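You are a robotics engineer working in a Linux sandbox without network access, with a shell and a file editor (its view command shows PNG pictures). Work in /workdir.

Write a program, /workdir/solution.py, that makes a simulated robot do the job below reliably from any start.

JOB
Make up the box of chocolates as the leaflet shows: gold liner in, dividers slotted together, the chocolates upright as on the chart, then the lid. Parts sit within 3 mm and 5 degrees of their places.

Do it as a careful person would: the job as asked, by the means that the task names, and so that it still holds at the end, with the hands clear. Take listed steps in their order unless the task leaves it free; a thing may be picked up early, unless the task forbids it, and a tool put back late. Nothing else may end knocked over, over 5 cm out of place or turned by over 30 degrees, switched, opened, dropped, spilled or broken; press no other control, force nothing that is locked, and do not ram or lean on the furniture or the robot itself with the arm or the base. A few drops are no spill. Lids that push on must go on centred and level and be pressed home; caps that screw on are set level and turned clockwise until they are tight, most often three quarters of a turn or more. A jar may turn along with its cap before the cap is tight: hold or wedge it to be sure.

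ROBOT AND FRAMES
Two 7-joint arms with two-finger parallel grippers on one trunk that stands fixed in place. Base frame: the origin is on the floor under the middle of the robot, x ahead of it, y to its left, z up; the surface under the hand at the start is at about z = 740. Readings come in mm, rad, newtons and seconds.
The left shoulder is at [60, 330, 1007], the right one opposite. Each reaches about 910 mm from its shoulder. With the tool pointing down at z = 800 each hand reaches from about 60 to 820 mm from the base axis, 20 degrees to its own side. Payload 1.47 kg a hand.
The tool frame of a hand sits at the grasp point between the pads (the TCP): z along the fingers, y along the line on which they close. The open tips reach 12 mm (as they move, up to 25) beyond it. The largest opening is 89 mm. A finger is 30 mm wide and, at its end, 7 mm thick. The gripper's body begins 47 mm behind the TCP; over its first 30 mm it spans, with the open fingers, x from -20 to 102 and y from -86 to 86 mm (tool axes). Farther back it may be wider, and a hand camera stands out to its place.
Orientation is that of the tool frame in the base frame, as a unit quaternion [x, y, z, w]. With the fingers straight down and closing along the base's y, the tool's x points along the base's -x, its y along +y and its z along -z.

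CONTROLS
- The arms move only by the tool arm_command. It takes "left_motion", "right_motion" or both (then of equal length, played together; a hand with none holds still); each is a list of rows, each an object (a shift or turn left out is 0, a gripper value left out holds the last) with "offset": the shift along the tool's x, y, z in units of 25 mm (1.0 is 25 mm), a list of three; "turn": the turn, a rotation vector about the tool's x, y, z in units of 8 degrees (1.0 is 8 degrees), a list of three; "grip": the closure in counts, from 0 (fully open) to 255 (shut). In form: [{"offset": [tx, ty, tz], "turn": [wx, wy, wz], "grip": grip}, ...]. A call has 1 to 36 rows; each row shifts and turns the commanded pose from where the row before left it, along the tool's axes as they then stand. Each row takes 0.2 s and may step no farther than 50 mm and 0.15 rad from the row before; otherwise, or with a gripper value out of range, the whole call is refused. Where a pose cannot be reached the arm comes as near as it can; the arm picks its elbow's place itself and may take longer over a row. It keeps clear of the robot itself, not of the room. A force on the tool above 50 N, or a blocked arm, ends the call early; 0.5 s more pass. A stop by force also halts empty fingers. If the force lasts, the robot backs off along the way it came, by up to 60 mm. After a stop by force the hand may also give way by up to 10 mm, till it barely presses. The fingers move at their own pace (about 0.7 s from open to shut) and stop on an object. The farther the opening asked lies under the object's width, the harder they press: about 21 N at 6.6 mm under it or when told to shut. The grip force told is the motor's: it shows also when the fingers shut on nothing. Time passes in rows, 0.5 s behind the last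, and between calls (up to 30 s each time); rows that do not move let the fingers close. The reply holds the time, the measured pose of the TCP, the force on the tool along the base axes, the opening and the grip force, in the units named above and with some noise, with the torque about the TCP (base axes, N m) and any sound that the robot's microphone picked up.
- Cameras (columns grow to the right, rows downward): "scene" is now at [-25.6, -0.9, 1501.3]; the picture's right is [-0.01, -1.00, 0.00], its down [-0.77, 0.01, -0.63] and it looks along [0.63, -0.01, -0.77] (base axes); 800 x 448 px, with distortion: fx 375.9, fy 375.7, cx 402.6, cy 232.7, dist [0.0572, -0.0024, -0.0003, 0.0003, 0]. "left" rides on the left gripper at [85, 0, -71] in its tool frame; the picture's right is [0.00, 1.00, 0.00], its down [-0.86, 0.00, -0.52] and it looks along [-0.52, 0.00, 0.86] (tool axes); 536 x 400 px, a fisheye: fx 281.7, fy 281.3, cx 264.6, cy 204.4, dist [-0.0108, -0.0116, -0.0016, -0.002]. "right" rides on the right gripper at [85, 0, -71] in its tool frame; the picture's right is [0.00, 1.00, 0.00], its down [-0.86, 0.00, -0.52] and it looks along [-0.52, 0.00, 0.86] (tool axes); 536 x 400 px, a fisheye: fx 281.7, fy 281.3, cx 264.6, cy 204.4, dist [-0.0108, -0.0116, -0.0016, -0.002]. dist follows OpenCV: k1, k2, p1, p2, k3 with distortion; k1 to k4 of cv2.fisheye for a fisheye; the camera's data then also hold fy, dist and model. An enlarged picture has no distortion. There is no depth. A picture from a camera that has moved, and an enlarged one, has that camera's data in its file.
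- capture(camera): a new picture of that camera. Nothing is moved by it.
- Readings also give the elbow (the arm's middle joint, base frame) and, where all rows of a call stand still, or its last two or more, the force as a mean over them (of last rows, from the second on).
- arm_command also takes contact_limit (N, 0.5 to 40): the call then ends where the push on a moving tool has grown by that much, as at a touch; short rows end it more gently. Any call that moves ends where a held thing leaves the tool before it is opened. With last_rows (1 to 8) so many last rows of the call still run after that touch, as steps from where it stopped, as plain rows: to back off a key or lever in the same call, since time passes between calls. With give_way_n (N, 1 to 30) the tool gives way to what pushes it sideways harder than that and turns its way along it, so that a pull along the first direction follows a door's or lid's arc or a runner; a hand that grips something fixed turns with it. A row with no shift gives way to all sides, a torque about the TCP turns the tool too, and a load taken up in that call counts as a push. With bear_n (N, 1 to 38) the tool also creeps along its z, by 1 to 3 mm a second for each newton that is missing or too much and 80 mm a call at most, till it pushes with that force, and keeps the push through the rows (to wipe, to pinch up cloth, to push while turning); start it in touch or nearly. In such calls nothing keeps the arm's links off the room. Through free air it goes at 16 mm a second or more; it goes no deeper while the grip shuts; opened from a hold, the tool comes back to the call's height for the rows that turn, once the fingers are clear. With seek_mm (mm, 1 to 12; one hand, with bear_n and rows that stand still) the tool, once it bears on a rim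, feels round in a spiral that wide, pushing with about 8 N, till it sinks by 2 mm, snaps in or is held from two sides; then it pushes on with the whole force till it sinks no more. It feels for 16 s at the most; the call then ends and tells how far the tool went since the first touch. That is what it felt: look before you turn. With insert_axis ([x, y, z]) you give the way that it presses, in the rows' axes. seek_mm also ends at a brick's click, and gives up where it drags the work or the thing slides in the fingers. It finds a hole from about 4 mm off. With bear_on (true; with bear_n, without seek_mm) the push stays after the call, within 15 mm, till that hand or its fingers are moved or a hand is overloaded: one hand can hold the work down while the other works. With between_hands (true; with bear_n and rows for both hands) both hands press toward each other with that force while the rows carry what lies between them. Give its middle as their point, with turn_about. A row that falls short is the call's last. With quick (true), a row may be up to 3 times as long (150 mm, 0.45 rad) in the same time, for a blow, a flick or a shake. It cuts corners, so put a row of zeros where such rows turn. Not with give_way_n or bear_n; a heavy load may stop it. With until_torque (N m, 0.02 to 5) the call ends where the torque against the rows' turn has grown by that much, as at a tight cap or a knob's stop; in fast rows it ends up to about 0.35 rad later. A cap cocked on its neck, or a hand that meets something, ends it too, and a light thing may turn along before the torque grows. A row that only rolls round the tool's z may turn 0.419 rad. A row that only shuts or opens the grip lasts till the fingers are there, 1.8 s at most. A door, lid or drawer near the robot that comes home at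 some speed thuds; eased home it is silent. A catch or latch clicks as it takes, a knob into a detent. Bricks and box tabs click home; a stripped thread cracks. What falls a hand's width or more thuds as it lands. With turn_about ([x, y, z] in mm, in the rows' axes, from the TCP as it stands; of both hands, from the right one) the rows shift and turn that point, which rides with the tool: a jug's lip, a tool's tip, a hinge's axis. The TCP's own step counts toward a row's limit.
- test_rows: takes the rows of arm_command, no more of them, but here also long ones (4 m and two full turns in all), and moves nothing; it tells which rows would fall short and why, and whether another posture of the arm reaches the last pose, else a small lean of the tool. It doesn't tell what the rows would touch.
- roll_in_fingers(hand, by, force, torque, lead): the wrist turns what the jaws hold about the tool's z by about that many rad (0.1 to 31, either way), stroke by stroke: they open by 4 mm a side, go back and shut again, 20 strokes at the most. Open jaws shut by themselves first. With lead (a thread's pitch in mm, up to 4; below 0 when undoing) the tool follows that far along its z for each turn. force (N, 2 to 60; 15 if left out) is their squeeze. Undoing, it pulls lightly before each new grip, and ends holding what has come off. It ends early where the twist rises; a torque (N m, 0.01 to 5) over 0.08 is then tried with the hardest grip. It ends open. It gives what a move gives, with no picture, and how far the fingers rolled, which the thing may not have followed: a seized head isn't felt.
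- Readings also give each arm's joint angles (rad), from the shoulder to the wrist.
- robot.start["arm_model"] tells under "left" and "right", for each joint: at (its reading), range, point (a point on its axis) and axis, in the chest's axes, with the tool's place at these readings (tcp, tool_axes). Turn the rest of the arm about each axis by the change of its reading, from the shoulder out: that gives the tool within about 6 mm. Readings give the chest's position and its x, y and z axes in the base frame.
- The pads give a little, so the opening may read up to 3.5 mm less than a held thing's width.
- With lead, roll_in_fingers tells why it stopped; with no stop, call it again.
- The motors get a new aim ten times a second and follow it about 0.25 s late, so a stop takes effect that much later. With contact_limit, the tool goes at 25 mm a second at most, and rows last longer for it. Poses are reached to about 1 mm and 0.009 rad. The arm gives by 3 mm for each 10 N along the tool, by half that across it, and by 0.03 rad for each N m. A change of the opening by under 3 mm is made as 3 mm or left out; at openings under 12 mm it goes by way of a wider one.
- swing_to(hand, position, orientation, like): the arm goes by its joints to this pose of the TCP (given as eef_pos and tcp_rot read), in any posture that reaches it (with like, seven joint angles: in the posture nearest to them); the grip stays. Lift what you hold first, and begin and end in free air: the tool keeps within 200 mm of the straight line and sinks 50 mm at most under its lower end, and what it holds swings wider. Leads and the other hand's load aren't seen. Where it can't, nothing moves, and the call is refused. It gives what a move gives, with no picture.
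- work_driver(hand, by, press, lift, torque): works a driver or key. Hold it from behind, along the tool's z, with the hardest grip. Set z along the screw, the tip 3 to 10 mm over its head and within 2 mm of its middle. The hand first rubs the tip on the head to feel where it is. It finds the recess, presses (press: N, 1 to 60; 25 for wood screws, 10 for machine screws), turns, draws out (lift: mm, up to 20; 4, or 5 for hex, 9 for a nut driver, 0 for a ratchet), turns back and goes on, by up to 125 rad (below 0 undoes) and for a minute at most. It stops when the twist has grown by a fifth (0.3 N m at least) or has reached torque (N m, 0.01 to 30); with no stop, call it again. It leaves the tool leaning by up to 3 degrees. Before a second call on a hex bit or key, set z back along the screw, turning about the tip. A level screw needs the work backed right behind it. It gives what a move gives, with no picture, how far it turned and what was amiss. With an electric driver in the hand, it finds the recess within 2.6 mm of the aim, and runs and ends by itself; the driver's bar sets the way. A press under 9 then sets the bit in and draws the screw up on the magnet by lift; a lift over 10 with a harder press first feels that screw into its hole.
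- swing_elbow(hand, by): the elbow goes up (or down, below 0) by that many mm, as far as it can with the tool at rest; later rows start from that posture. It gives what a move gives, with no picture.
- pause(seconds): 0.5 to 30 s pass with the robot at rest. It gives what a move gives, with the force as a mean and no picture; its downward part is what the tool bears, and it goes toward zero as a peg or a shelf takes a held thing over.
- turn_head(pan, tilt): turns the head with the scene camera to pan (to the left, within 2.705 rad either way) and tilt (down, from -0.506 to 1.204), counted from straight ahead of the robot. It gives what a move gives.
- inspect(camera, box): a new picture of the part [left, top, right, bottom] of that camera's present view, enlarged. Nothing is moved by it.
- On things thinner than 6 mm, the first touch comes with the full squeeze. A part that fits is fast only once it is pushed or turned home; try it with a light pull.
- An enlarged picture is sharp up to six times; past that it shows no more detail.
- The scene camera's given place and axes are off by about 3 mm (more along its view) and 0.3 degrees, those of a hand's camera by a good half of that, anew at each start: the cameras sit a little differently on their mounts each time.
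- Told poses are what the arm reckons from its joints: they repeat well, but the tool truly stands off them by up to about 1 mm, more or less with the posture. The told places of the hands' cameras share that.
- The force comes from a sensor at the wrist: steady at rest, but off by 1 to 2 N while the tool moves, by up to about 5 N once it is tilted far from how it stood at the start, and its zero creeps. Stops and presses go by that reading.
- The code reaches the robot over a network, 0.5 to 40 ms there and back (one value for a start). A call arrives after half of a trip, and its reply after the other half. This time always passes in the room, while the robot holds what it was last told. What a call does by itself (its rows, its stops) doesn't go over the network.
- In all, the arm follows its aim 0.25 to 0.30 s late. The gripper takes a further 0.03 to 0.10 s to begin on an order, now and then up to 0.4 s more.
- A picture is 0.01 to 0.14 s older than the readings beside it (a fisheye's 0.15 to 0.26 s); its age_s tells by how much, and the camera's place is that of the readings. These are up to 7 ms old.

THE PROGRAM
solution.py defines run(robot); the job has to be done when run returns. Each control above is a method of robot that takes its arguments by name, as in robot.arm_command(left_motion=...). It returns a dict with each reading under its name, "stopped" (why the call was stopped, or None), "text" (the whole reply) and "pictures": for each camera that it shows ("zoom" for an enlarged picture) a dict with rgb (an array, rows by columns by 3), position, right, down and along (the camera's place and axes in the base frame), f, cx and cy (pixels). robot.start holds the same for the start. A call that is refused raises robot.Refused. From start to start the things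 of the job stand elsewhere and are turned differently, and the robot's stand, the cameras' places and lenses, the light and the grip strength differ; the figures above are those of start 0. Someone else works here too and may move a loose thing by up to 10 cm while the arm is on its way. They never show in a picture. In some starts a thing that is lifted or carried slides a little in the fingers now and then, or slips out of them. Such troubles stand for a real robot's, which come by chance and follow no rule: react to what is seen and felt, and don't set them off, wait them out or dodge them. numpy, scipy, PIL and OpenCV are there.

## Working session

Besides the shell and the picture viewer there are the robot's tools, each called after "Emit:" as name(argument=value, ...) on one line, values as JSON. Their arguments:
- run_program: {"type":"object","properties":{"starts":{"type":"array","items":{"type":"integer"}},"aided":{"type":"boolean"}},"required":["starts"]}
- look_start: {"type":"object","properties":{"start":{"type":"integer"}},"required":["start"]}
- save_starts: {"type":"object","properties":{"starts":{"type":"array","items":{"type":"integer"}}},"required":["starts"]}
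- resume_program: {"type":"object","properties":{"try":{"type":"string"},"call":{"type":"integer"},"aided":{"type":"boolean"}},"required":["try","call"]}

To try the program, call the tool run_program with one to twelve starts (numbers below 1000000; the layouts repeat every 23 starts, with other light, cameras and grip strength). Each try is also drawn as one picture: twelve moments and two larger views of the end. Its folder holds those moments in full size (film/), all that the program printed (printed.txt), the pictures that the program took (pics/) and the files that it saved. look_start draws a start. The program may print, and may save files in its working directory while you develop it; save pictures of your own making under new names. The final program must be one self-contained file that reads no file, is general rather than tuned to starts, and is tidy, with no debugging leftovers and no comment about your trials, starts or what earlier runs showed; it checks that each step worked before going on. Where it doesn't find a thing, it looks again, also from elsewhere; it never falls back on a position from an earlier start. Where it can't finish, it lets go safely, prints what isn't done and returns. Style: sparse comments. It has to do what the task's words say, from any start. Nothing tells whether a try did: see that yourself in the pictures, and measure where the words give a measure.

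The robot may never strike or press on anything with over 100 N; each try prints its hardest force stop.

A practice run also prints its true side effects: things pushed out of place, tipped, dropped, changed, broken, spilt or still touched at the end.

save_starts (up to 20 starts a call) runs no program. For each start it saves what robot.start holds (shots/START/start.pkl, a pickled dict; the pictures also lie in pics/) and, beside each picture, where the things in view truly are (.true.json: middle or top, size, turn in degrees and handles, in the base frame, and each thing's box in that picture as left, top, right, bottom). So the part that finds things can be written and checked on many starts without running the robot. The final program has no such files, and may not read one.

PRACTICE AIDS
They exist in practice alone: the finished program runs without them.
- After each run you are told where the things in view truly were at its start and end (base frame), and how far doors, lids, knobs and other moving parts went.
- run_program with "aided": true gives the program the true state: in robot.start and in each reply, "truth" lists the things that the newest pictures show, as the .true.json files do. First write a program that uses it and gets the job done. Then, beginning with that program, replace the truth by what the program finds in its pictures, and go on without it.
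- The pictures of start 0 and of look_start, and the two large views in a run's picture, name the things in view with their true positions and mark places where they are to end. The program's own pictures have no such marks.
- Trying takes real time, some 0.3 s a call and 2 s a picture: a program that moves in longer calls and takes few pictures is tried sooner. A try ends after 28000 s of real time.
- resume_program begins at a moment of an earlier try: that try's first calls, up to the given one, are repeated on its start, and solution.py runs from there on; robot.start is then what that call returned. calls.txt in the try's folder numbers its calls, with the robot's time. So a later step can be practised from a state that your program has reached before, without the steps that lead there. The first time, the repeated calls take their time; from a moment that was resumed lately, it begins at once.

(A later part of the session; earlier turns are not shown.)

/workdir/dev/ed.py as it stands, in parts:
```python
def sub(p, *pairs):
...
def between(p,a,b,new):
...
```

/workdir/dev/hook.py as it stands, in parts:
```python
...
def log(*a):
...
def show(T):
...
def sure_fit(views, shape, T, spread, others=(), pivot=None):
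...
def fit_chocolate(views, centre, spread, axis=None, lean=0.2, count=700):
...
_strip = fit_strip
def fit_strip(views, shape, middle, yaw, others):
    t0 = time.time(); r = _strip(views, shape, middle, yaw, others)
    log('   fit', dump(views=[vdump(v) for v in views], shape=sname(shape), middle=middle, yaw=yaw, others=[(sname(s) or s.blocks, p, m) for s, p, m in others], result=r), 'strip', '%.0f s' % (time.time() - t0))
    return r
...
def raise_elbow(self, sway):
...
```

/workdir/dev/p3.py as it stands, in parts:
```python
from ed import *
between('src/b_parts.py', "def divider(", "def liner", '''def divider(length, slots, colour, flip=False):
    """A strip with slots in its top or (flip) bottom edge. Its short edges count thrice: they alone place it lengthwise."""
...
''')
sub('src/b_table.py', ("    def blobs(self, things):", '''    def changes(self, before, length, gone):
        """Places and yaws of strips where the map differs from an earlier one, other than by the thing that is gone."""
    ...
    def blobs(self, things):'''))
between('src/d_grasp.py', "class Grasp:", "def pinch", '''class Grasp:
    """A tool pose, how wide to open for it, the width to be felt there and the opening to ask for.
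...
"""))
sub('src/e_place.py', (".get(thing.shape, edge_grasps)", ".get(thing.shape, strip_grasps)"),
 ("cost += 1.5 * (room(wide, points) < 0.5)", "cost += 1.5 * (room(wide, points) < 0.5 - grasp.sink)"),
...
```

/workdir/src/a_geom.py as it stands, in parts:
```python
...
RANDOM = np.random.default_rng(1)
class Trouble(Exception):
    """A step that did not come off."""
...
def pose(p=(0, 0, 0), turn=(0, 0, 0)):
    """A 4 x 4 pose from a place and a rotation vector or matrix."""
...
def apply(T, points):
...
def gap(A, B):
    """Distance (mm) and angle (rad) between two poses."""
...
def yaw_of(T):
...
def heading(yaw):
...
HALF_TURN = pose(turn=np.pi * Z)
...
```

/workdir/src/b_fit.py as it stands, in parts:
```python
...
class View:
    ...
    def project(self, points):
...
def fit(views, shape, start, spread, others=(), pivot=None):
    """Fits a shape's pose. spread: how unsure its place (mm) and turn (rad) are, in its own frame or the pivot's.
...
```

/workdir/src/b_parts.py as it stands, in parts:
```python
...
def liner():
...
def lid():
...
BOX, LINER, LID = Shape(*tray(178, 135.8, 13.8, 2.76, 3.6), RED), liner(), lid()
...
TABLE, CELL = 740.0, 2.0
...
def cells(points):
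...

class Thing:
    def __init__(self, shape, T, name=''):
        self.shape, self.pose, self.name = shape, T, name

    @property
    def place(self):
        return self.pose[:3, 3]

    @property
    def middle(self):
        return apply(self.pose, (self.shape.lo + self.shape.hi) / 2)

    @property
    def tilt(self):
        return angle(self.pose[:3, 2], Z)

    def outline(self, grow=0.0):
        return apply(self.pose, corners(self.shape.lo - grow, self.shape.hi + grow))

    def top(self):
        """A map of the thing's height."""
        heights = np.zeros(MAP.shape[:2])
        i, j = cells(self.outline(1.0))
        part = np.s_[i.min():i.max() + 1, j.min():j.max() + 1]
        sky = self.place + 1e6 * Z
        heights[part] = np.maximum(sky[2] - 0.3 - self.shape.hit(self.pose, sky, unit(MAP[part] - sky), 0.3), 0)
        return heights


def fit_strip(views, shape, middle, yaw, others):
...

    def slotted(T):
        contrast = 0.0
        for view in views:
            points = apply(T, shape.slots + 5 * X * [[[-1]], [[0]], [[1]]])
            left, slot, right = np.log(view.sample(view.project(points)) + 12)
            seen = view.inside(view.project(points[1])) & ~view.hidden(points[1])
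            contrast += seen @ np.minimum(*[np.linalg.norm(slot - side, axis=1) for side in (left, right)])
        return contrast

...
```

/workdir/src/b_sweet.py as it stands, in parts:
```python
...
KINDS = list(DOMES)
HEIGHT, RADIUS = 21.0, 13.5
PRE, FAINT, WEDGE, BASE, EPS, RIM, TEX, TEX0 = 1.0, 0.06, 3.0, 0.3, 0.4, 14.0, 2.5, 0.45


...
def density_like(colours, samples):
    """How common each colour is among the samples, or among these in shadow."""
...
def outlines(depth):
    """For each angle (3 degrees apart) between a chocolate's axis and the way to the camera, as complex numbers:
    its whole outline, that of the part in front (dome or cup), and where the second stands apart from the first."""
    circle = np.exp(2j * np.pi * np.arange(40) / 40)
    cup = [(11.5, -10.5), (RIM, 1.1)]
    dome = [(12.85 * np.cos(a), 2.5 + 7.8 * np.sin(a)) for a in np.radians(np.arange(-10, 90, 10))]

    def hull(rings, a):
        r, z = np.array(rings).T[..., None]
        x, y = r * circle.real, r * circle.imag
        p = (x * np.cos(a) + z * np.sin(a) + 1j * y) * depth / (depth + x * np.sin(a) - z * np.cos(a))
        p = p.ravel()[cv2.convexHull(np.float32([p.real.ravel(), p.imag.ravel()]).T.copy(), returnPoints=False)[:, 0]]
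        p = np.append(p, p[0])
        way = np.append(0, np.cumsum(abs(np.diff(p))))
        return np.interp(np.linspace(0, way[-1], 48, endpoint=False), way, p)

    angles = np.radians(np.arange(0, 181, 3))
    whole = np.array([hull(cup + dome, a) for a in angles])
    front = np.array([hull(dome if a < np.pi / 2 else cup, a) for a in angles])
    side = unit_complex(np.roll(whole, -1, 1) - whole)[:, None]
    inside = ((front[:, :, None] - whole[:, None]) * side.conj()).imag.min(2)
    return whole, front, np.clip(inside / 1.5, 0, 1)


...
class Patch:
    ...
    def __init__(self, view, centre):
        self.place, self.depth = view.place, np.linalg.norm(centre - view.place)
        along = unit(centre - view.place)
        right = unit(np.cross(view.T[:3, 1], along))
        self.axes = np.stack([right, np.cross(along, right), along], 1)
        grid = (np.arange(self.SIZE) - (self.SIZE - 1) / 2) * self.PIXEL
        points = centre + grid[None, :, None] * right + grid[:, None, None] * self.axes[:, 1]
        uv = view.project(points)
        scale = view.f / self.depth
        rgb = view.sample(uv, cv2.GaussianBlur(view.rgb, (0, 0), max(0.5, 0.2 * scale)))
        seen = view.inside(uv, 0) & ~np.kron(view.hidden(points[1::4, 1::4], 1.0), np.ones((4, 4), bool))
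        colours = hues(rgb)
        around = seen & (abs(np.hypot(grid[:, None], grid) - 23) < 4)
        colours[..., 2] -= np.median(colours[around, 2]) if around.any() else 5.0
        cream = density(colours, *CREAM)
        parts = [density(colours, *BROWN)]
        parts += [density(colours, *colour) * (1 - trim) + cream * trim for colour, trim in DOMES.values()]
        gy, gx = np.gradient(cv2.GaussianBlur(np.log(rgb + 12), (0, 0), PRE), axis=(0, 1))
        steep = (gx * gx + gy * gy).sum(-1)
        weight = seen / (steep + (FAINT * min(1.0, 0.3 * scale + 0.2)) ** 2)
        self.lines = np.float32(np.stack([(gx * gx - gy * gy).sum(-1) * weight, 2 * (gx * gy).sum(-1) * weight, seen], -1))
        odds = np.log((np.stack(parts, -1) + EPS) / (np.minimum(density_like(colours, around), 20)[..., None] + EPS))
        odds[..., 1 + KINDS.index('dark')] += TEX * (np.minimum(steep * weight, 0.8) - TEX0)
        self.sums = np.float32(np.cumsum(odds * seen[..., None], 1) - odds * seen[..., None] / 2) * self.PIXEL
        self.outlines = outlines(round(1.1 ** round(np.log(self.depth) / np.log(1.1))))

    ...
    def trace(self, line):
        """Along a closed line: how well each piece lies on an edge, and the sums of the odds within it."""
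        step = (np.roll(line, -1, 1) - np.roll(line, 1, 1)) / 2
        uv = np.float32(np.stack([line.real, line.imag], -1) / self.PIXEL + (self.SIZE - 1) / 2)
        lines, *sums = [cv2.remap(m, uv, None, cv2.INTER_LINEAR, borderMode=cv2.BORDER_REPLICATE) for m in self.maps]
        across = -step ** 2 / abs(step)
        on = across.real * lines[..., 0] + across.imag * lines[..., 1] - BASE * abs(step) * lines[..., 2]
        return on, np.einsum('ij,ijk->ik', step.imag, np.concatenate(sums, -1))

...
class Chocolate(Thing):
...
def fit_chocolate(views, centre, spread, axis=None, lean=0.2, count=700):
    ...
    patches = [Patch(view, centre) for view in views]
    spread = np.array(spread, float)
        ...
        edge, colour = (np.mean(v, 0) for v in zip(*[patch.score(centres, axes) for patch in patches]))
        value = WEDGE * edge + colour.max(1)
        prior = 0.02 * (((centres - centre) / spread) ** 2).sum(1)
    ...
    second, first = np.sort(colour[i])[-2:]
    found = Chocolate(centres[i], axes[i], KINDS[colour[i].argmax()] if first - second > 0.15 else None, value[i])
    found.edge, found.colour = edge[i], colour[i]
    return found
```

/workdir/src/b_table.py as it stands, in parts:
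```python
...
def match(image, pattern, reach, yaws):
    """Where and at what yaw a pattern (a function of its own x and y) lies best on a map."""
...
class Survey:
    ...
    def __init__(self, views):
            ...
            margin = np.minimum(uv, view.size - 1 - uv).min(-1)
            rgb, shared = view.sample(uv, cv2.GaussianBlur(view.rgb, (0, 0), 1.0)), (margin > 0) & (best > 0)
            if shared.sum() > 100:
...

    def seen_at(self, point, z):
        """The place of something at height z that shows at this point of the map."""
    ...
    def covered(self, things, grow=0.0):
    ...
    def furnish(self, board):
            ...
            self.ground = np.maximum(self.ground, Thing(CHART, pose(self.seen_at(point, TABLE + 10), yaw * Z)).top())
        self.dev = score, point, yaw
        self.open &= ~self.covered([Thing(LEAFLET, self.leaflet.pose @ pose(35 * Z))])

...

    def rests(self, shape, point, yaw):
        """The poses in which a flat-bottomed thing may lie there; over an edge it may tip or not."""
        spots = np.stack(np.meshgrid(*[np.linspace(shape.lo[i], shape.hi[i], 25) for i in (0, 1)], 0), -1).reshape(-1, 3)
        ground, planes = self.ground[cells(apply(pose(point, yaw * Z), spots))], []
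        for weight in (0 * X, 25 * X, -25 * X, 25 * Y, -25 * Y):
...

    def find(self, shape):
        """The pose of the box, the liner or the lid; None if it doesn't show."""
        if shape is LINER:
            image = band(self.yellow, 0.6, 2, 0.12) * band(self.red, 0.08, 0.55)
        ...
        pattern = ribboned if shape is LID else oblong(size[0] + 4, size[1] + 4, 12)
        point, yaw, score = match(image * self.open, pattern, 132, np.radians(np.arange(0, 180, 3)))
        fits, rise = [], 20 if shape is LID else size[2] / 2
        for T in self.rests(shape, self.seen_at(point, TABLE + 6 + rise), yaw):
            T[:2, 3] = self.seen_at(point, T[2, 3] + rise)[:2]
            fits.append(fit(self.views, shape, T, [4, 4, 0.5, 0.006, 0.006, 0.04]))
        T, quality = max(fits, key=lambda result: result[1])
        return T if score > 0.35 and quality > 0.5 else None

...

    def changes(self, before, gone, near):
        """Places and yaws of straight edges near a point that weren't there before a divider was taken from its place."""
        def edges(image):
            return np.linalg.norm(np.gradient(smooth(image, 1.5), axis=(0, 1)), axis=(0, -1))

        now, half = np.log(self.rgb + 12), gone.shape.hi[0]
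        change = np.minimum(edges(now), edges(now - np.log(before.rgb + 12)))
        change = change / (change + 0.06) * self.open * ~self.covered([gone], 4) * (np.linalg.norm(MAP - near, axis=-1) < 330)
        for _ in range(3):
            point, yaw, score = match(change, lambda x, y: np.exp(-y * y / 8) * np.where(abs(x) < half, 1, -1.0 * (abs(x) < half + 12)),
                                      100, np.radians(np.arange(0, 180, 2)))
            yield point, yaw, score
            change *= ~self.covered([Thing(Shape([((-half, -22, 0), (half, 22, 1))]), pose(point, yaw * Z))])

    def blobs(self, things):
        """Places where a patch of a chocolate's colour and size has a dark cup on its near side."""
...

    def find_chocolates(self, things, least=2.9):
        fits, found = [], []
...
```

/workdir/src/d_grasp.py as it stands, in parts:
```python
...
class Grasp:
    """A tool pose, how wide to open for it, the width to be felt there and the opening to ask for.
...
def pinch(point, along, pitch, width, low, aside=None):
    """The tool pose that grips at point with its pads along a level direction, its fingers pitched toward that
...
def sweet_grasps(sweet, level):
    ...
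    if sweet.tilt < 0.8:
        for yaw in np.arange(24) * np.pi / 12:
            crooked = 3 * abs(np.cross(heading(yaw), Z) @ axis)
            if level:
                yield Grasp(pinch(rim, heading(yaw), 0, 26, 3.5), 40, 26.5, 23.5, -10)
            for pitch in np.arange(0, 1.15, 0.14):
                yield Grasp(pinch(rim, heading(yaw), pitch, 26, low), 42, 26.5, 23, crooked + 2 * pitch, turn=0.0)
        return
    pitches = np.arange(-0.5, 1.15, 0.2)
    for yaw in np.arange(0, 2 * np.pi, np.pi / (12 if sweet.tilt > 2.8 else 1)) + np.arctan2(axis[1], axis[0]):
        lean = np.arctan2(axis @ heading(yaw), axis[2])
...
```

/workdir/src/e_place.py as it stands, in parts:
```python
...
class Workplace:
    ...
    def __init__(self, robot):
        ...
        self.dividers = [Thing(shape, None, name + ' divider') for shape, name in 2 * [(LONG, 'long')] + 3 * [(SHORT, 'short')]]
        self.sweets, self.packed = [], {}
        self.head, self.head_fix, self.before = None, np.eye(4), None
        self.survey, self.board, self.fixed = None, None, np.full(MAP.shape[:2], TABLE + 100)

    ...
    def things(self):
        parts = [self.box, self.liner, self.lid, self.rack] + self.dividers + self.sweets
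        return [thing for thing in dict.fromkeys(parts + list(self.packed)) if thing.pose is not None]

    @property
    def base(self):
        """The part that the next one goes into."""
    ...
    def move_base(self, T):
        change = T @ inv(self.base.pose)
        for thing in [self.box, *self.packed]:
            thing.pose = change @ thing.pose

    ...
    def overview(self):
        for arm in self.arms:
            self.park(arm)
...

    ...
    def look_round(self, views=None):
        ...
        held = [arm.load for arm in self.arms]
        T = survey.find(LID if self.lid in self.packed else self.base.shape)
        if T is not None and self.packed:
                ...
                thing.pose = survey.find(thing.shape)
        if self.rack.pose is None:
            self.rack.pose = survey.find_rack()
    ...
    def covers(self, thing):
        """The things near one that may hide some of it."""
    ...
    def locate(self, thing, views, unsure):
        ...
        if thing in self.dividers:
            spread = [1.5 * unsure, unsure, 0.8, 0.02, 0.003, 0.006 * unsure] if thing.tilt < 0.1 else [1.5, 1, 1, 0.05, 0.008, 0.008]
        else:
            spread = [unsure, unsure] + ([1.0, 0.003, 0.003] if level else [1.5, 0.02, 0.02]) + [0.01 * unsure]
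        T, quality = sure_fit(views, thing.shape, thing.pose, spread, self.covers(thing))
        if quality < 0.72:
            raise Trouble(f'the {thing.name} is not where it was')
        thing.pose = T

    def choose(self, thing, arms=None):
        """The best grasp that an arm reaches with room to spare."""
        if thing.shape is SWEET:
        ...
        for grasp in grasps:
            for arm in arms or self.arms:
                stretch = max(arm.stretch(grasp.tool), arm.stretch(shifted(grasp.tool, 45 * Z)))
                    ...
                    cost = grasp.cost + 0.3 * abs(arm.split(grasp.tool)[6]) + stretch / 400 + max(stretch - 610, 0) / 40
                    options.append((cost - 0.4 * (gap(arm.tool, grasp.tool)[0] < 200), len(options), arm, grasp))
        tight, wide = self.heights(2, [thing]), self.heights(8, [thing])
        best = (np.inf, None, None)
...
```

Emit:
run_program(starts=[104,110])

```text
start 104: the program ran to its end; ended at 577 s after 480 calls; force stops 0; side effects: cb short is still touched; picture: runs/031_start104/film.png
truly, at the start (base frame, mm): red box bottom middle [438.0, -38.0, 752.0], turned -86.0 degrees; gold liner middle [737.0, 230.0, 758.0], turned -90.0 degrees; long divider middle [620.0, -280.0, 762.0], turned -90.0 degrees; long divider middle [650.0, -280.0, 762.0], turned -90.0 degrees; short divider middle [530.0, -280.0, 762.0], turned -90.0 degrees; short divider middle [560.0, -280.0, 762.0], turned -90.0 degrees; short divider middle [590.0, -280.0, 762.0], turned -90.0 degrees; raspberry chocolate middle [613.0, 205.0, 758.0], turned 133.0 degrees; white chocolate middle [363.0, 230.0, 750.0], turned -30.0 degrees; green tea chocolate middle [570.0, 46.0, 758.0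], turned -106.0 degrees; dark chocolate middle [560.0, 375.0, 758.0], turned -90.0 degrees; gold foil chocolate middle [476.0, 86.0, 758.0], turned 36.0 degrees; strawberry chocolate middle [537.0, 242.0, 758.0], turned 118.0 degrees; strawberry chocolate middle [450.0, 239.0, 750.0], turned 178.0 degrees; gold foil chocolate middle [761.0, 70.0, 760.0], turned 156.0 degrees; dark chocolate middle [649.0, 380.0, 758.0], turned 83.0 degrees
truly, at the end (base frame, mm): red box bottom middle [362.0, 0.0, 746.0], turned -92.0 degrees; gold liner middle [361.0, 0.0, 753.0], turned -92.0 degrees; long divider middle [382.0, -1.0, 755.0], turned -92.0 degrees; long divider middle [340.0, 1.0, 755.0], turned -92.0 degrees; short divider middle [361.0, 0.0, 755.0], turned 177.0 degrees; short divider middle [359.0, -44.0, 780.0], turned 177.0 degrees; short divider middle [587.0, -280.0, 762.0], turned -90.0 degrees; raspberry chocolate middle [613.0, 205.0, 758.0], turned 133.0 degrees; white chocolate middle [363.0, 230.0, 750.0], turned -30.0 degrees; green tea chocolate middle [570.0, 46.0, 758.0], turned -106.0 degrees; dark chocolate middle [560.0, 375.0, 758.0], turned -90.0 degrees; gold foil chocolate middle [476.0, 86.0, 758.0], turned 36.0 degrees; strawberry chocolate middle [537.0, 242.0, 758.0], turned 118.0 degrees; strawberry chocolate middle [450.0, 239.0, 750.0], turned 178.0 degrees; gold foil chocolate middle [761.0, 70.0, 760.0], turned 156.0 degrees; dark chocolate middle [649.0, 380.0, 758.0], turned 83.0 degrees

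start 110: the program ran to its end; ended at 891 s after 668 calls; force stops 0; side effects: none; picture: runs/031_start110/film.png
truly, at the start (base frame, mm): red box bottom middle [635.0, 30.0, 754.0], turned -90.0 degrees; gold liner middle [787.0, 280.0, 758.0], turned -90.0 degrees; long divider middle [670.0, -230.0, 762.0], turned -90.0 degrees; long divider middle [700.0, -230.0, 762.0], turned -90.0 degrees; short divider middle [580.0, -230.0, 762.0], turned -90.0 degrees; short divider middle [610.0, -230.0, 762.0], turned -90.0 degrees; short divider middle [640.0, -230.0, 762.0], turned -90.0 degrees; raspberry chocolate middle [408.0, 219.0, 750.0], turned 153.0 degrees; white chocolate middle [512.0, 346.0, 754.0], turned 33.0 degrees; green tea chocolate middle [649.0, 259.0, 758.0], turned -126.0 degrees; dark chocolate middle [610.0, 425.0, 758.0], turned -90.0 degrees; gold foil chocolate middle [422.0, 48.0, 750.0], turned 76.0 degrees; strawberry chocolate middle [512.0, 415.0, 754.0], turned -143.0 degrees; strawberry chocolate middle [589.0, 308.0, 758.0], turned -43.0 degrees; gold foil chocolate middle [735.0, 93.0, 760.0], turned 107.0 degrees; dark chocolate middle [793.0, 398.0, 758.0], turned -52.0 degrees
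truly, at the end (base frame, mm): red box bottom middle [435.0, -77.0, 746.0], turned -90.0 degrees; gold liner middle [436.0, -77.0, 753.0], turned -90.0 degrees; long divider middle [457.0, -77.0, 755.0], turned -90.0 degrees; long divider middle [415.0, -76.0, 755.0], turned -90.0 degrees; short divider middle [436.0, -77.0, 755.0], turned 180.0 degrees; short divider middle [436.0, -119.0, 755.0], turned 179.0 degrees; short divider middle [436.0, -35.0, 755.0], turned 177.0 degrees; raspberry chocolate middle [477.0, -14.0, 756.0], turned 126.0 degrees; white chocolate middle [512.0, 346.0, 754.0], turned 33.0 degrees; green tea chocolate middle [649.0, 259.0, 758.0], turned -126.0 degrees; dark chocolate middle [610.0, 425.0, 758.0], turned -90.0 degrees; gold foil chocolate middle [437.0, -14.0, 756.0], turned 78.0 degrees; strawberry chocolate middle [512.0, 415.0, 754.0], turned -143.0 degrees; strawberry chocolate middle [589.0, 308.0, 758.0], turned -43.0 degrees; gold foil chocolate middle [735.0, 93.0, 760.0], turned 107.0 degrees; dark chocolate middle [793.0, 398.0, 758.0], turned -52.0 degrees
```

```bash
cd /workdir && for d in runs/031*; do grep "elbow" $d/log.txt | cut -c1-170; grep -v "fit #\|stop \|trim\|picked\|elbow\|release\|landed\|before" $d/log.txt | sed -n '/pack_choc/,$p' | cut -c1-200 | grep -v "^ *File\|\^" | head -50; done
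```

```text
   22    elbow right [ -95. -357. 1260.] [ -65.9 -300.9 1274.9] 1.1s 0.14 [-0.333, -0.618, -0.274, 2.478, -0.164, 1.267, 0.159]
  327    elbow right [-110.  -418.1 1235.2] [ -52.  -286.1 1279. ] 1.4s 0.65 [-0.45, -0.59, -0.173, 2.468, -0.105, 1.264, 0.103]
  442    elbow right [-105.9 -394.  1246.2] [ -72.9 -318.  1273. ] 1.2s 0.45 [-0.225, -0.628, -0.356, 2.468, -0.218, 1.279, 0.209]
  408 pack_chocolate chocolate [422.61  45.89 750.48]
  436 pack_chocolate chocolate [547.92 190.71 758.64]
  469 pack_chocolate chocolate [410.01 219.34 749.99]
  482   TROUBLE the chocolate is not in the fingers
  491 look_round 10 box [437.03 -79.48 736.58] [ 1.    0.21 90.17] board [695.56  30.32 739.91] [-0.   -0.   -0.04]
  491 pack_chocolate chocolate [351.52 239.31 750.67]
  528 CELL 7 [63.   0.  12.6] liner yaw 89.55
  544   closing along [-0.01 -1.  ] (25.3, 8, 0) 26.0 off [ 1.29 -0.61] [(1.2, 4.2, 26.8), (0.4, 7.1, 26.8)]
  547     shut 26.8 14.8 [-0.2  1.1  7.6] lifted 26.8 14.6 [ 0.4  0.2 -0.6]
  568   closing along [ 1.   -0.01] (25.3, 14, 0) 25.6 off [ 0.59 -0.71] [(0.2, 5.1, 26.8), (-0.1, 9.3, 26.8)]
  572     shut 26.4 17.2 [-2.5  1.8  9.7] lifted 26.4 16.9 [ 0.5  0.6 -0.6]
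  593   closing along [-0.01 -1.  ] (24, 4, 27.5) 24.4 off [ 0.79 -0.41] [(3.0, 0.4, 24.8), (3.0, 0.0, 27.2), (0.7, 4.5, 27.6)]
  597     shut 26.4 17.3 [0.1 2.  6.1] lifted 26.4 16.7 [ 0.6  0.2 -0.7]
  631   closing along [ 1.   -0.01] (26, 8, 0) 26.4 off [ 0.59 -0.41] [(0.2, 3.9, 26.4), (0.0, 7.5, 26.4)]
  635     shut 26.0 17.0 [-0.3  1.1  7.6] lifted 26.0 16.9 [ 0.6  0.8 -1.1]
  641      last [0.17 0.24 0.02] tilt 1.5
  646 CELL 2 [21.  42.  12.6] liner yaw 89.52
  665   closing along [-0.01 -1.  ] (25.3, 8, 0) 25.6 off [ 0.31 -0.81] [(0.1, 2.5, 26.4), (-0.2, 6.2, 26.4)]
  668     shut 26.0 17.7 [0.6 3.1 6.2] lifted 26.0 17.4 [ 0.8  0.3 -0.7]
  694   closing along [-1.    0.01] (25.3, 14, 0) 25.6 off [ 0.71 -1.11] [(0.9, 5.6, 26.4), (0.1, 11.2, 26.4)]
  697     shut 26.0 15.7 [-0.7  1.7 11.2] lifted 26.0 15.3 [ 0.6  0.4 -0.8]
  716   closing along [-0.01 -1.  ] (24, 4, 27.5) 24.4 off [ 0.11 -0.51] [(2.8, 2.2, 24.4), (1.8, 0.1, 26.8), (-0.2, 2.5, 26.8)]
  720     shut 26.0 16.3 [-0.3  0.1  3.2] lifted 26.0 16.2 [ 0.4  0.2 -1.1]
  753   closing along [-1.  0.] (26, 8, 0) 26.4 off [ 0.81 -0.61] [(0.9, 4.1, 26.4), (0.2, 7.8, 26.4)]
  757     shut 26.0 16.9 [-0.5  1.5  9.6] lifted 26.0 16.6 [ 0.9  0.1 -0.6]
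  763      last [ 0.26  0.49 -0.01] tilt 2.81
  765 CELL 11 [ 63.  -42.   12.6] liner yaw 89.73
  788   closing along [-0.01 -1.  ] (25.3, 8, 0) 25.6 off [ 0.67 -0.82] [(0.1, 3.4, 26.8), (-0.1, 6.0, 26.8)]
  792     shut 26.8 17.1 [-0.2  0.8  6.6] lifted 26.8 17.3 [ 0.5 -0.2 -0.9]
  830   closing along [ 1.   -0.01] (25.3, 14, 0) 25.6 off [ 1.47 -1.62] [(1.8, 6.6, 26.8), (0.7, 12.1, 26.8)]
  834     shut 26.8 17.4 [-0.4  0.5 10.2] lifted 26.8 17.7 [ 0.5  0.1 -1.2]
  856   closing along [-0.01 -1.  ] (24, 4, 27.5) 24.4 off [ 0.27 -0.62] [(3.0, -0.4, 24.8), (3.0, 0.1, 27.2), (0.2, 3.4, 27.6)]
  859     shut 26.8 16.6 [-0.2 -0.3  3.2] lifted 26.8 16.9 [ 0.7  0.  -0.8]
  878   closing along [ 1. -0.] (26, 8, 0) 26.4 off [ 0.87 -0.32] [(2.4, -0.2, 26.4), (1.7, 5.5, 26.8)]
  881     shut 24.8 11.5 [-1.   0.7  8.3] lifted 21.2 0.1 [ 0.7 -0.1 -0.9]
  887      last [ 0.21 -0.12 -0.  ] tilt 0.65
  891 end, real 562 s
```

```bash
cd /workdir && grep -v "stop \|elbow" runs/031_start104/log.txt | sed -n '/fit_divider short/,$p' | cut -c1-150 | grep -v "^ *File\|\^" | head -90; grep -A14 "469 pack_choc" runs/031_start110/log.txt | cut -c1-200
```

```text
  206 fit_divider short divider [ 531.74 -283.45  752.96]
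  216    fit #28 locate SHORT [-3.27 -4.12  0.2 ] [-0.03  0.01  0.16] q 1.0
  219    fit #29 locate SHORT [-0.46  0.67 -0.05] [ 0.18  0.05 -0.08] q 1.0
  219    fit #30 locate SHORT [-0.19 -0.15  1.25] [-0.39  0.06  0.02] q 0.95
  227   picked right w 1.9 N 24.1 split [ 0.    0.   -0.    1.47] stretch 397 turn None
  230    fit #31 see_base LINER [ 0.01 -0.13  0.23] [-0.15  0.01 -0.44] q 0.96
  230    fit #32 see_load SHORT [-0.41 -0.12 -0.06] [-0.04 -0.03 -0.12] q 1.0
  232    fit #33 see_base LINER [ 0.7  -0.03  0.05] [-0.11 -0.12  0.42] q 0.95
  232    fit #34 see_load SHORT [ 0.03 -0.02 -0.05] [-0.02  0.01 -0.04] q 1.0
  238   lowered [ 0.34 -0.05  1.8 ] [-0.14 -0.35 -0.06]
  242    fit #35 confirm SHORT [-0.09 -0.54  1.09] [ 0.04 -0.14 -0.11] q 1.0
  242   confirm [0.67 0.14 1.24] 1.0
  242 fit_divider short divider [ 561.74 -283.45  752.96]
  251    fit #36 locate SHORT [-3.34 -5.27  0.23] [-0.05  0.01 -0.05] q 1.0
  253    fit #37 locate SHORT [-0.3   1.1   0.12] [-0.52  0.04  0.17] q 1.0
  253    fit #38 locate SHORT [-0.38 -0.09  2.14] [ 0.26 -0.01 -0.1 ] q 0.93
  261   picked right w 1.9 N 24.2 split [ 0.    0.01 -0.    1.47] stretch 427 turn None
  265    fit #39 see_base LINER [ 0.08  0.15 -0.2 ] [-0.09 -0.03  0.  ] q 0.99
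  265    fit #40 see_load SHORT [ 0.36 -0.1  -0.03] [-0.01  0.04 -0.08] q 0.96
  267    fit #41 see_base LINER [-0.35  0.1   0.2 ] [-0.04 -0.05  0.07] q 0.94
  267    fit #42 see_load SHORT [ 0.06 -0.02 -0.03] [-0.02 -0.01 -0.03] q 1.0
  271   lowered [-0.6  -0.78  3.29] [ 0.15 -0.12 -0.3 ]
  274    fit #43 see_base LINER [ 0.53  0.09 -0.27] [ 0.   -0.01 -0.15] q 0.97
  274    fit #44 see_load SHORT [-0.05  0.02 -0.01] [-0.02 -0.01 -0.03] q 1.0
  276    fit #45 see_base LINER [-0.18  0.09  0.63] [-0.04 -0.07  0.03] q 0.96
  276    fit #46 see_load SHORT [ 0.06  0.   -0.02] [-0.01 -0.01 -0.04] q 1.0
  281   lowered [ 0.03 -0.24  3.03] [ 0.03 -0.18 -0.11]
  284    fit #47 see_base LINER [ 0.33  0.6  -0.29] [0.01 0.   0.06] q 0.98
  284    fit #48 see_load SHORT [-0.01  0.01 -0.06] [-0.01  0.06 -0.02] q 1.0
  286    fit #49 see_base LINER [-0.56 -0.2  -0.1 ] [ 0.02  0.09 -0.04] q 0.95
  286    fit #50 see_load SHORT [-0.03  0.03 -0.01] [-0.01 -0.03 -0.03] q 1.0
  288   lowered [ 0.94 -1.35 21.63] [ 0.08 -0.12 -0.07]
  291    fit #51 see_base LINER [ 0.26 -0.11  0.04] [ 0.03  0.03 -0.05] q 0.98
  291    fit #52 see_load SHORT [-0.01  0.01  0.01] [-0.   -0.02 -0.02] q 1.0
  293    fit #53 see_base LINER [0.   0.09 0.05] [-0.04 -0.05  0.05] q 0.97
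  293    fit #54 see_load SHORT [ 0.06  0.02 -0.07] [-0.01  0.06 -0.02] q 1.0
  296   lowered [-1.24  0.47 20.61] [-0.    0.14 -0.03]
  298    fit #55 see_base LINER [ 0.   -0.12 -0.15] [-0.01 -0.01 -0.  ] q 0.98
  298    fit #56 see_load SHORT [ 0.   -0.02  0.  ] [ 0.   -0.02  0.  ] q 1.0
  300    fit #57 see_base LINER [-0.13  0.36  0.25] [-0.01  0.01 -0.08] q 0.96
  300    fit #58 see_load SHORT [-0.01 -0.01 -0.  ] [-0.01 -0.02 -0.  ] q 1.0
  305   lowered [-1.12 -1.15  8.71] [-0.22 -0.26  0.05]
  308    fit #59 see_base LINER [ 0.64 -0.91 -0.17] [0.09 0.02 0.14] q 0.97
  308    fit #60 see_load SHORT [ 0.01  0.02 -0.04] [-0.01  0.04 -0.  ] q 1.0
  309    fit #61 see_base LINER [-0.43  0.22 -0.11] [-0.03  0.04 -0.02] q 0.94
  309    fit #62 see_load SHORT [ 0.03 -0.07  0.01] [-0.01 -0.03  0.  ] q 1.0
  315   lowered [0.81 0.37 3.6 ] [ 0.08  0.04 -0.17]
  316   TROUBLE the short divider doesn't go home
  327 look_round 12 box [368.2    1.82 737.21] [-0.42 -0.47 89.66] board [645.93 -18.94 739.98] [-0.   -0.    0.05]
  327 fit_divider short divider [ 302.46 -520.54  966.29]
  327   picked right w 1.9 N 24.4 split [ 0.    0.01 -0.    1.47] stretch 427 turn None
  336    fit #63 see_base LINER [0.14 1.74 3.  ] [ 0.06 -0.1   0.1 ] q 0.93
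  336    fit #64 see_load SHORT [-0.12  0.    0.02] [-0.01 -0.04  0.02] q 1.0
  338    fit #65 see_base LINER [-0.57  0.29 -0.26] [0.14 0.01 0.03] q 0.96
  338    fit #66 see_load SHORT [ 0.05  0.02 -0.03] [-0.01  0.02  0.01] q 1.0
  342   lowered [ 0.02 -0.28  3.64] [0.14 0.21 0.05]
  344    fit #67 see_base LINER [ 0.01  0.18 -0.03] [ 0.03 -0.02 -0.16] q 0.98
  344    fit #68 see_load SHORT [-0.01  0.04 -0.01] [-0.01 -0.   -0.01] q 1.0
  346    fit #69 see_base LINER [-0.29  0.15 -0.11] [ 0.03 -0.03  0.03] q 0.97
  346    fit #70 see_load SHORT [ 0.05 -0.02  0.01] [-0.01 -0.03 -0.  ] q 1.0
  351   lowered [-0.87  0.44  4.02] [0.21 0.12 0.2 ]
  353    fit #71 see_base LINER [ 0.17 -0.34 -0.09] [ 0.01  0.02 -0.08] q 0.97
  353    fit #72 see_load SHORT [-0.01  0.03 -0.03] [-0.01  0.02 -0.01] q 1.0
  355    fit #73 see_base LINER [-0.11  0.24  0.27] [-0.03 -0.03  0.04] q 0.96
  355    fit #74 see_load SHORT [-0.04 -0.05  0.01] [-0.   -0.03  0.  ] q 1.0
  363    trim True 8s [ 0.01 -0.23 -0.07] [2.21 1.49 1.52]
  368   lowered [ 1.13 -0.66  3.57] [ 0.13 -0.03 -0.2 ]
  370    fit #75 see_base LINER [-0.09  0.9  -0.02] [ 0.03  0.02 -0.38] q 0.94
  370    fit #76 see_load SHORT [ 0.05  0.04 -0.01] [-0.01  0.   -0.  ] q 1.0
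  372    fit #77 see_base LINER [ 0.07  0.18 -0.15] [-0.03 -0.    0.06] q 0.97
  372    fit #78 see_load SHORT [ 0.02 -0.05 -0.01] [ 0.    0.02 -0.  ] q 1.0
  379    trim True 7s [ 0.3  -0.05 -0.15] [-1.92 -2.08 -4.15]
  383   lowered [-1.02  0.96  3.75] [-0.11 -0.12  0.24]
  386    fit #79 see_base LINER [-0.35 -0.79 -0.02] [ 0.03 -0.04  0.28] q 0.97
  386    fit #80 see_load SHORT [-0.05  0.04 -0.01] [-0.01 -0.01  0.  ] q 1.0
  388    fit #81 see_base LINER [0.26 0.32 0.05] [-0.03 -0.05 -0.04] q 0.98
  388    fit #82 see_load SHORT [ 0.03 -0.03 -0.01] [-0.01 -0.01 -0.03] q 1.0
  396   lowered [-0.96 -0.65  3.71] [ 0.12  0.1  -0.1 ]
  398    fit #83 see_base LINER [ 0.15 -0.32 -0.12] [0.01 0.   0.12] q 0.96
  398    fit #84 see_load SHORT [-0.03  0.01 -0.02] [-0.01  0.01  0.02] q 1.0
  400    fit #85 see_base LINER [-0.18  0.21  0.17] [-0.01  0.01 -0.08] q 0.94
  400    fit #86 see_load SHORT [ 0.1   0.02 -0.06] [-0.    0.08 -0.01] q 1.0
  404   lowered [ 1.16  0.72 12.35] [ 0.12 -0.39 -0.27]
  406   TROUBLE the short divider doesn't go home
  415 look_round 12 box [366.25   1.28 737.2 ] [-0.35 -0.45 89.03] board [645.93 -18.94 739.98] [-0.   -0.    0.05]
  415 fit_divider short divider [ 301.48 -520.91  962.94]
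  415   picked right w 1.9 N 24.1 split [ 0.    0.01 -0.    1.47] stretch 427 turn None
  423    fit #87 see_base LINER [-0.22  1.57  2.74] [ 0.1  -0.01  0.01] q 0.95
  423    fit #88 see_load SHORT [-0.02 -0.03  0.01] [-0.   -0.03  0.01] q 1.0
  425    fit #89 see_base LINER [-0.22  0.22  0.  ] [ 0.02 -0.    0.03] q 0.94
  469 pack_chocolate chocolate [410.01 219.34 749.99]
  471    fit #98 locate raspberry [408.66 219.02 749.74] [-1.35 -0.32 -0.25] tilt 15 q 4.35
  471    fit #99 locate raspberry [408.86 219.17 750.49] [ 0.2   0.15 -0.01] tilt 0 q 4.3
  474    fit #100 locate raspberry [408.54 218.9  750.39] [-0.31 -0.27 -0.1 ] tilt 6 q 4.68
  474    fit #101 locate raspberry [408.5  218.93 750.49] [-0.05  0.03 -0.01] tilt 0 q 4.61
  474    fit #102 locate raspberry [408.59 218.95 750.37] [ 0.09  0.02 -0.12] tilt 4 q 4.46
  474    fit #103 locate raspberry [408.67 219.   750.5 ] [0.09 0.05 0.  ] tilt 0 q 4.42
  482   TROUBLE the chocolate is not in the fingers
  491 look_round 10 box [437.03 -79.48 736.58] [ 1.    0.21 90.17] board [695.56  30.32 739.91] [-0.   -0.   -0.04]
  491 pack_chocolate chocolate [351.52 239.31 750.67]
  498    fit #104 locate raspberry [351.21 238.45 750.16] [-0.31 -0.87 -0.51] tilt 13 q 4.28
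  498    fit #105 locate raspberry [350.91 238.76 750.5 ] [-0.3   0.31 -0.  ] tilt 0 q 4.22
  501    fit #106 locate raspberry [350.39 238.91 750.61] [-0.51  0.16  0.12] tilt 4 q 4.76
  501    fit #107 locate raspberry [350.38 238.91 750.5 ] [-0.01 -0.   -0.  ] tilt 0 q 4.68
  501    fit #108 locate raspberry [350.55 238.78 750.76] [ 0.17 -0.13  0.26] tilt 4 q 4.43
```

```bash
cd /workdir
cd dev && python3 - <<'E'
from ed import *
# ---- parts
between('src/b_parts.py','def fit_strip(','    def slotted(','''def fit_strip(views, shape, line, others):
    """Fits a divider that stands, leans or lies near the x axis of `line`, and tells its long edges apart by the slots."""
    fits = []
    for roll, rise in 10 * [(0, 9), (np.pi / 2, 1), (0.8, 7), (-0.8, 7)]:
        T = line @ pose(RANDOM.normal(size=3) * [4, 8, 3] + rise * Z, roll * X)
        T = fit(views, shape, T @ pose(-9 * Z), [5, 4, 4, 0.3, 0.05, 0.05], others, T)[0]
        fits.append(fit(views, shape, T, [3, 1, 1, 0.1, 0.01, 0.01], others, T @ pose(9 * Z)))

''')
sub('src/b_parts.py',("""class Thing:
    def __init__(self, shape, T, name=''):
        self.shape, self.pose, self.name = shape, T, name
""","""class Thing:
    def __init__(self, shape, T, name=''):
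        self.shape, self.pose, self.name = shape, T, name
"""))
# ---- sweet
sub('src/b_sweet.py',
("PRE, FAINT, WEDGE, BASE, EPS, RIM, TEX, TEX0 = 1.0, 0.06, 3.0, 0.3, 0.4, 14.0, 2.5, 0.45\n",""),
("HEIGHT, RADIUS = 21.0, 13.5","HEIGHT = 21.0\nFAINT_EDGE, RARE_COLOUR = 0.06, 0.4"),
("(RIM, 1.1)","(14.0, 1.1)"),("(0, 0), PRE)","(0, 0), 1.0)"),("(FAINT * min","(FAINT_EDGE * min"),
("        odds = np.log((np.stack(parts, -1) + EPS) / (np.minimum(density_like(colours, around), 20)[..., None] + EPS))\n",
 "        ground = np.minimum(density_like(colours, around), 20)[..., None]\n        odds = np.log((np.stack(parts, -1) + RARE_COLOUR) / (ground + RARE_COLOUR))\n"),
("+= TEX * (np.minimum(steep * weight, 0.8) - TEX0)","+= 2.5 * (np.minimum(steep * weight, 0.8) - 0.45)"),
("- BASE * abs","- 0.3 * abs"),("WEDGE * edge","3 * edge"),
("""    found = Chocolate(centres[i], axes[i], KINDS[colour[i].argmax()] if first - second > 0.15 else None, value[i])
    found.edge, found.colour = edge[i], colour[i]
    return found
""","""    return Chocolate(centres[i], axes[i], KINDS[colour[i].argmax()] if first - second > 0.15 else None, value[i])


def distinct(fits, least, known=()):
    \"\"\"The good fits, without those that would overlap a better one or a chocolate that is known.\"\"\"
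    found = []
    for sweet in sorted(fits, key=lambda sweet: -sweet.quality):
        if sweet.quality > least and all(np.linalg.norm(sweet.place - other.place) > 19 for other in [*known, *found]):
            found.append(sweet)
    return found
"""))
# ---- table
sub('src/b_table.py',("        self.dev = score, point, yaw\n",""),
("def rests(self, shape, point, yaw):","def rests(self, shape, point, yaw, ground):"),
("ground, planes = self.ground[cells(","ground, planes = ground[cells("),
("""    def find(self, shape):
        \"\"\"The pose of the box, the liner or the lid; None if it doesn't show.\"\"\"
""","""    def find(self, shape, beside=(), over=()):
        \"\"\"The pose of the box, the liner or the lid, which may lie over other things; None if it doesn't show.\"\"\"
"""),
("match(image * self.open, pattern, 132","match(image * self.open * ~self.covered(beside), pattern, 132"),
("""        for T in self.rests(shape, self.seen_at(point, TABLE + 6 + rise), yaw):
            T[:2, 3] = self.seen_at(point, T[2, 3] + rise)[:2]
            fits.append(fit(self.views, shape, T, [4, 4, 0.5, 0.006, 0.006, 0.04]))
""","""        for ground in [self.ground] + [np.maximum(self.ground, thing.top()) for thing in over]:
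            for T in self.rests(shape, self.seen_at(point, TABLE + 6 + rise), yaw, ground):
                T[:2, 3] = self.seen_at(point, T[2, 3] + rise)[:2]
                fits.append(fit(self.views, shape, T, [4, 4, 0.5, 0.006, 0.006, 0.04]))
        T, quality = max(fits, key=lambda result: result[1])
        if quality < 0.6:
            fits.append(sure_fit(self.views, shape, T, [3, 3, 2, 0.04, 0.04, 0.03]))
"""),
("""    def changes(self, before, gone, near):
        \"\"\"Places and yaws of straight edges near a point that weren't there before a divider was taken from its place.\"\"\"
""","""    def changes(self, before, gone, near):
        \"\"\"Places, yaws and scores of straight edges that are new since a divider was taken from its place.\"\"\"
"""),
("""            point, yaw, score = match(change, lambda x, y: np.exp(-y * y / 8) * np.where(abs(x) < half, 1, -1.0 * (abs(x) < half + 12)),
                                      100, np.radians(np.arange(0, 180, 2)))
""","""            point, yaw, score = match(change, line, 100, np.radians(np.arange(0, 180, 2)))
"""),
("""        now, half = np.log(self.rgb + 12), gone.shape.hi[0]
""","""        def line(x, y):
            return np.exp(-y * y / 8) * np.where(abs(x) < half, 1.0, -1.0 * (abs(x) < half + 12))

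        now, half = np.log(self.rgb + 12), gone.shape.hi[0]
"""))
between('src/b_table.py','    def find_chocolates(',None,'''    def find_chocolates(self, things):
        fits = []
        for point in self.blobs(things):
            centre = self.seen_at(point, self.ground[cells(point)] + 14) - 3.5 * Z
            view = max(self.views, key=lambda v: np.minimum(v.project(centre), v.size - v.project(centre)).min())
            fits.append(fit_chocolate([view], centre, [3, 3, 0.5], Z, 0.15, 200))
        return [Chocolate(sweet.place, Z, sweet.kind) for sweet in distinct(fits, 2.9)]
''')
# ---- grasps
sub('src/d_grasp.py',
("""            if level:
                yield Grasp(pinch(rim, heading(yaw), 0, 26, 3.5), 40, 26.5, 23.5, -10)
""","""            if level:
                yield Grasp(pinch(rim, heading(yaw), 0, 26, 3.5), 40, 26.5, 23.5, -10)
            for aside, opening in ((-9, 40), (9, 40), (0, 31), (-9, 31), (9, 31)):
                yield Grasp(pinch(rim, heading(yaw), 0, 26, 4.5, aside), opening, 26.5, 23, crooked + 8 - opening / 10, turn=0.0)
"""),
("""        return
    pitches = np""","""        return
    for yaw in np.arange(24) * np.pi / 12:
        width = 26.5 - 5 * (np.cross(heading(yaw), Z) @ axis) ** 2
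        for aside in (0, -9, 9):
            yield Grasp(pinch(sweet.place, heading(yaw), 0, 26, 3.5, aside), 36, width, 18, 30 + abs(aside) / 9, turn=0.0)
    pitches = np"""))
# ---- place
sub('src/e_place.py',
("self.sweets, self.packed = [], {}\n        self.head, self.head_fix, self.before = None, np.eye(4), None",
 "self.sweets, self.packed, self.filled = [], [], {}\n        self.head, self.head_fix, self.before, self.mishaps = None, np.eye(4), None, 0"),
("""        parts = [self.box, self.liner, self.lid, self.rack] + self.dividers + self.sweets
        return [thing for thing in dict.fromkeys(parts + list(self.packed)) if thing.pose is not None]
""","""        parts = [self.box, self.liner, self.lid, self.rack, *self.dividers, *self.sweets, *self.filled.values()]
        return [thing for thing in parts if thing.pose is not None]
"""),
("for thing in [self.box, *self.packed]:","for thing in [self.box, *self.packed, *self.filled.values()]:"),
("            spread = [1.5 * unsure, unsure, 0.8, 0.02, 0.003, 0.006 * unsure] if thing.tilt < 0.1 else [1.5, 1, 1, 0.05, 0.008, 0.008]\n",
 "            spread = [1.5 * unsure, unsure, 0.3, 0.02, 0.003, 0.006 * unsure] if thing.tilt < 0.05 else [1.5, 1, 1, 0.05, 0.008, 0.008]\n"),
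("""        if quality < 0.72:
            raise Trouble(f'the {thing.name} is not where it was')
""","""        if quality < 0.8 and thing not in self.dividers:
            askew = sure_fit(views, thing.shape, thing.pose, [3, 3, 3, 0.04, 0.04, 0.03], self.covers(thing))
            T, quality = max((T, quality), askew, key=lambda result: result[1])
        if quality < 0.65:
            raise Trouble(f'the {thing.name} is not where it was')
"""),
("""                    options.append((cost - 0.4 * (gap(arm.tool, grasp.tool)[0] < 200), len(options), arm, grasp))
""","""                    cost += self.whim(grasp) - 0.4 * (gap(arm.tool, grasp.tool)[0] < 200)
                    options.append((cost, len(options), arm, grasp))
"""),
("""    def choose(self, thing, arms=None):
""","""    def whim(self, grasp):
        \"\"\"After repeated mishaps other grasps get their turn.\"\"\"
        return max(self.mishaps - 1, 0) * np.sin(2.4 * self.mishaps + 2 * yaw_of(grasp.tool) + grasp.tool[:2, 3].sum() / 30)

    def choose(self, thing):
"""),("for arm in arms or self.arms:","for arm in self.arms:"))
between('src/e_place.py','        T = survey.find(LID if','        if self.rack.pose is None:','''        for thing in (self.lid, self.liner):
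            if thing not in self.packed + held:
                thing.pose = survey.find(thing.shape, over=[self.base] * (self.base.pose is not None))
        if self.lid not in self.packed and self.box not in held:
            T = survey.find(self.base.shape, beside=[self.lid] * (self.lid.pose is not None))
            if T is not None and self.base.pose is None:
                self.box.pose = T
            elif T is not None:
                T = min((T, T @ HALF_TURN), key=lambda T: gap(T, self.base.pose)[1]) @ pose((self.base.pose - self.box.pose)[2, 3] * Z)
                if self.base is self.box or abs(apply(T, LINER.corners) - self.liner.outline())[:, :2].max() > 10:
                    self.move_base(T)
''')
E
grep -n "packed" ../src/f_job.py hook.py
```

```text
../src/f_job.py:93:        self.packed[thing] = None
../src/f_job.py:206:        taken = list(self.packed.values())
../src/f_job.py:236:        self.packed[sweet] = index
../src/f_job.py:301:            if sum(index is not None for index in self.packed.values()) < 12:
hook.py:69:    keep('survey%d' % NOW['sv'], dict(views=[vdump(v) for v in s.survey.views], board=s.board, before=s.before and ([vdump(v) for v in s.before[0].views], sname(s.before[1].shape), s.before[1].pose), things=[(t.name, t.pose, t in s.packed) for t in s.things]))
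```

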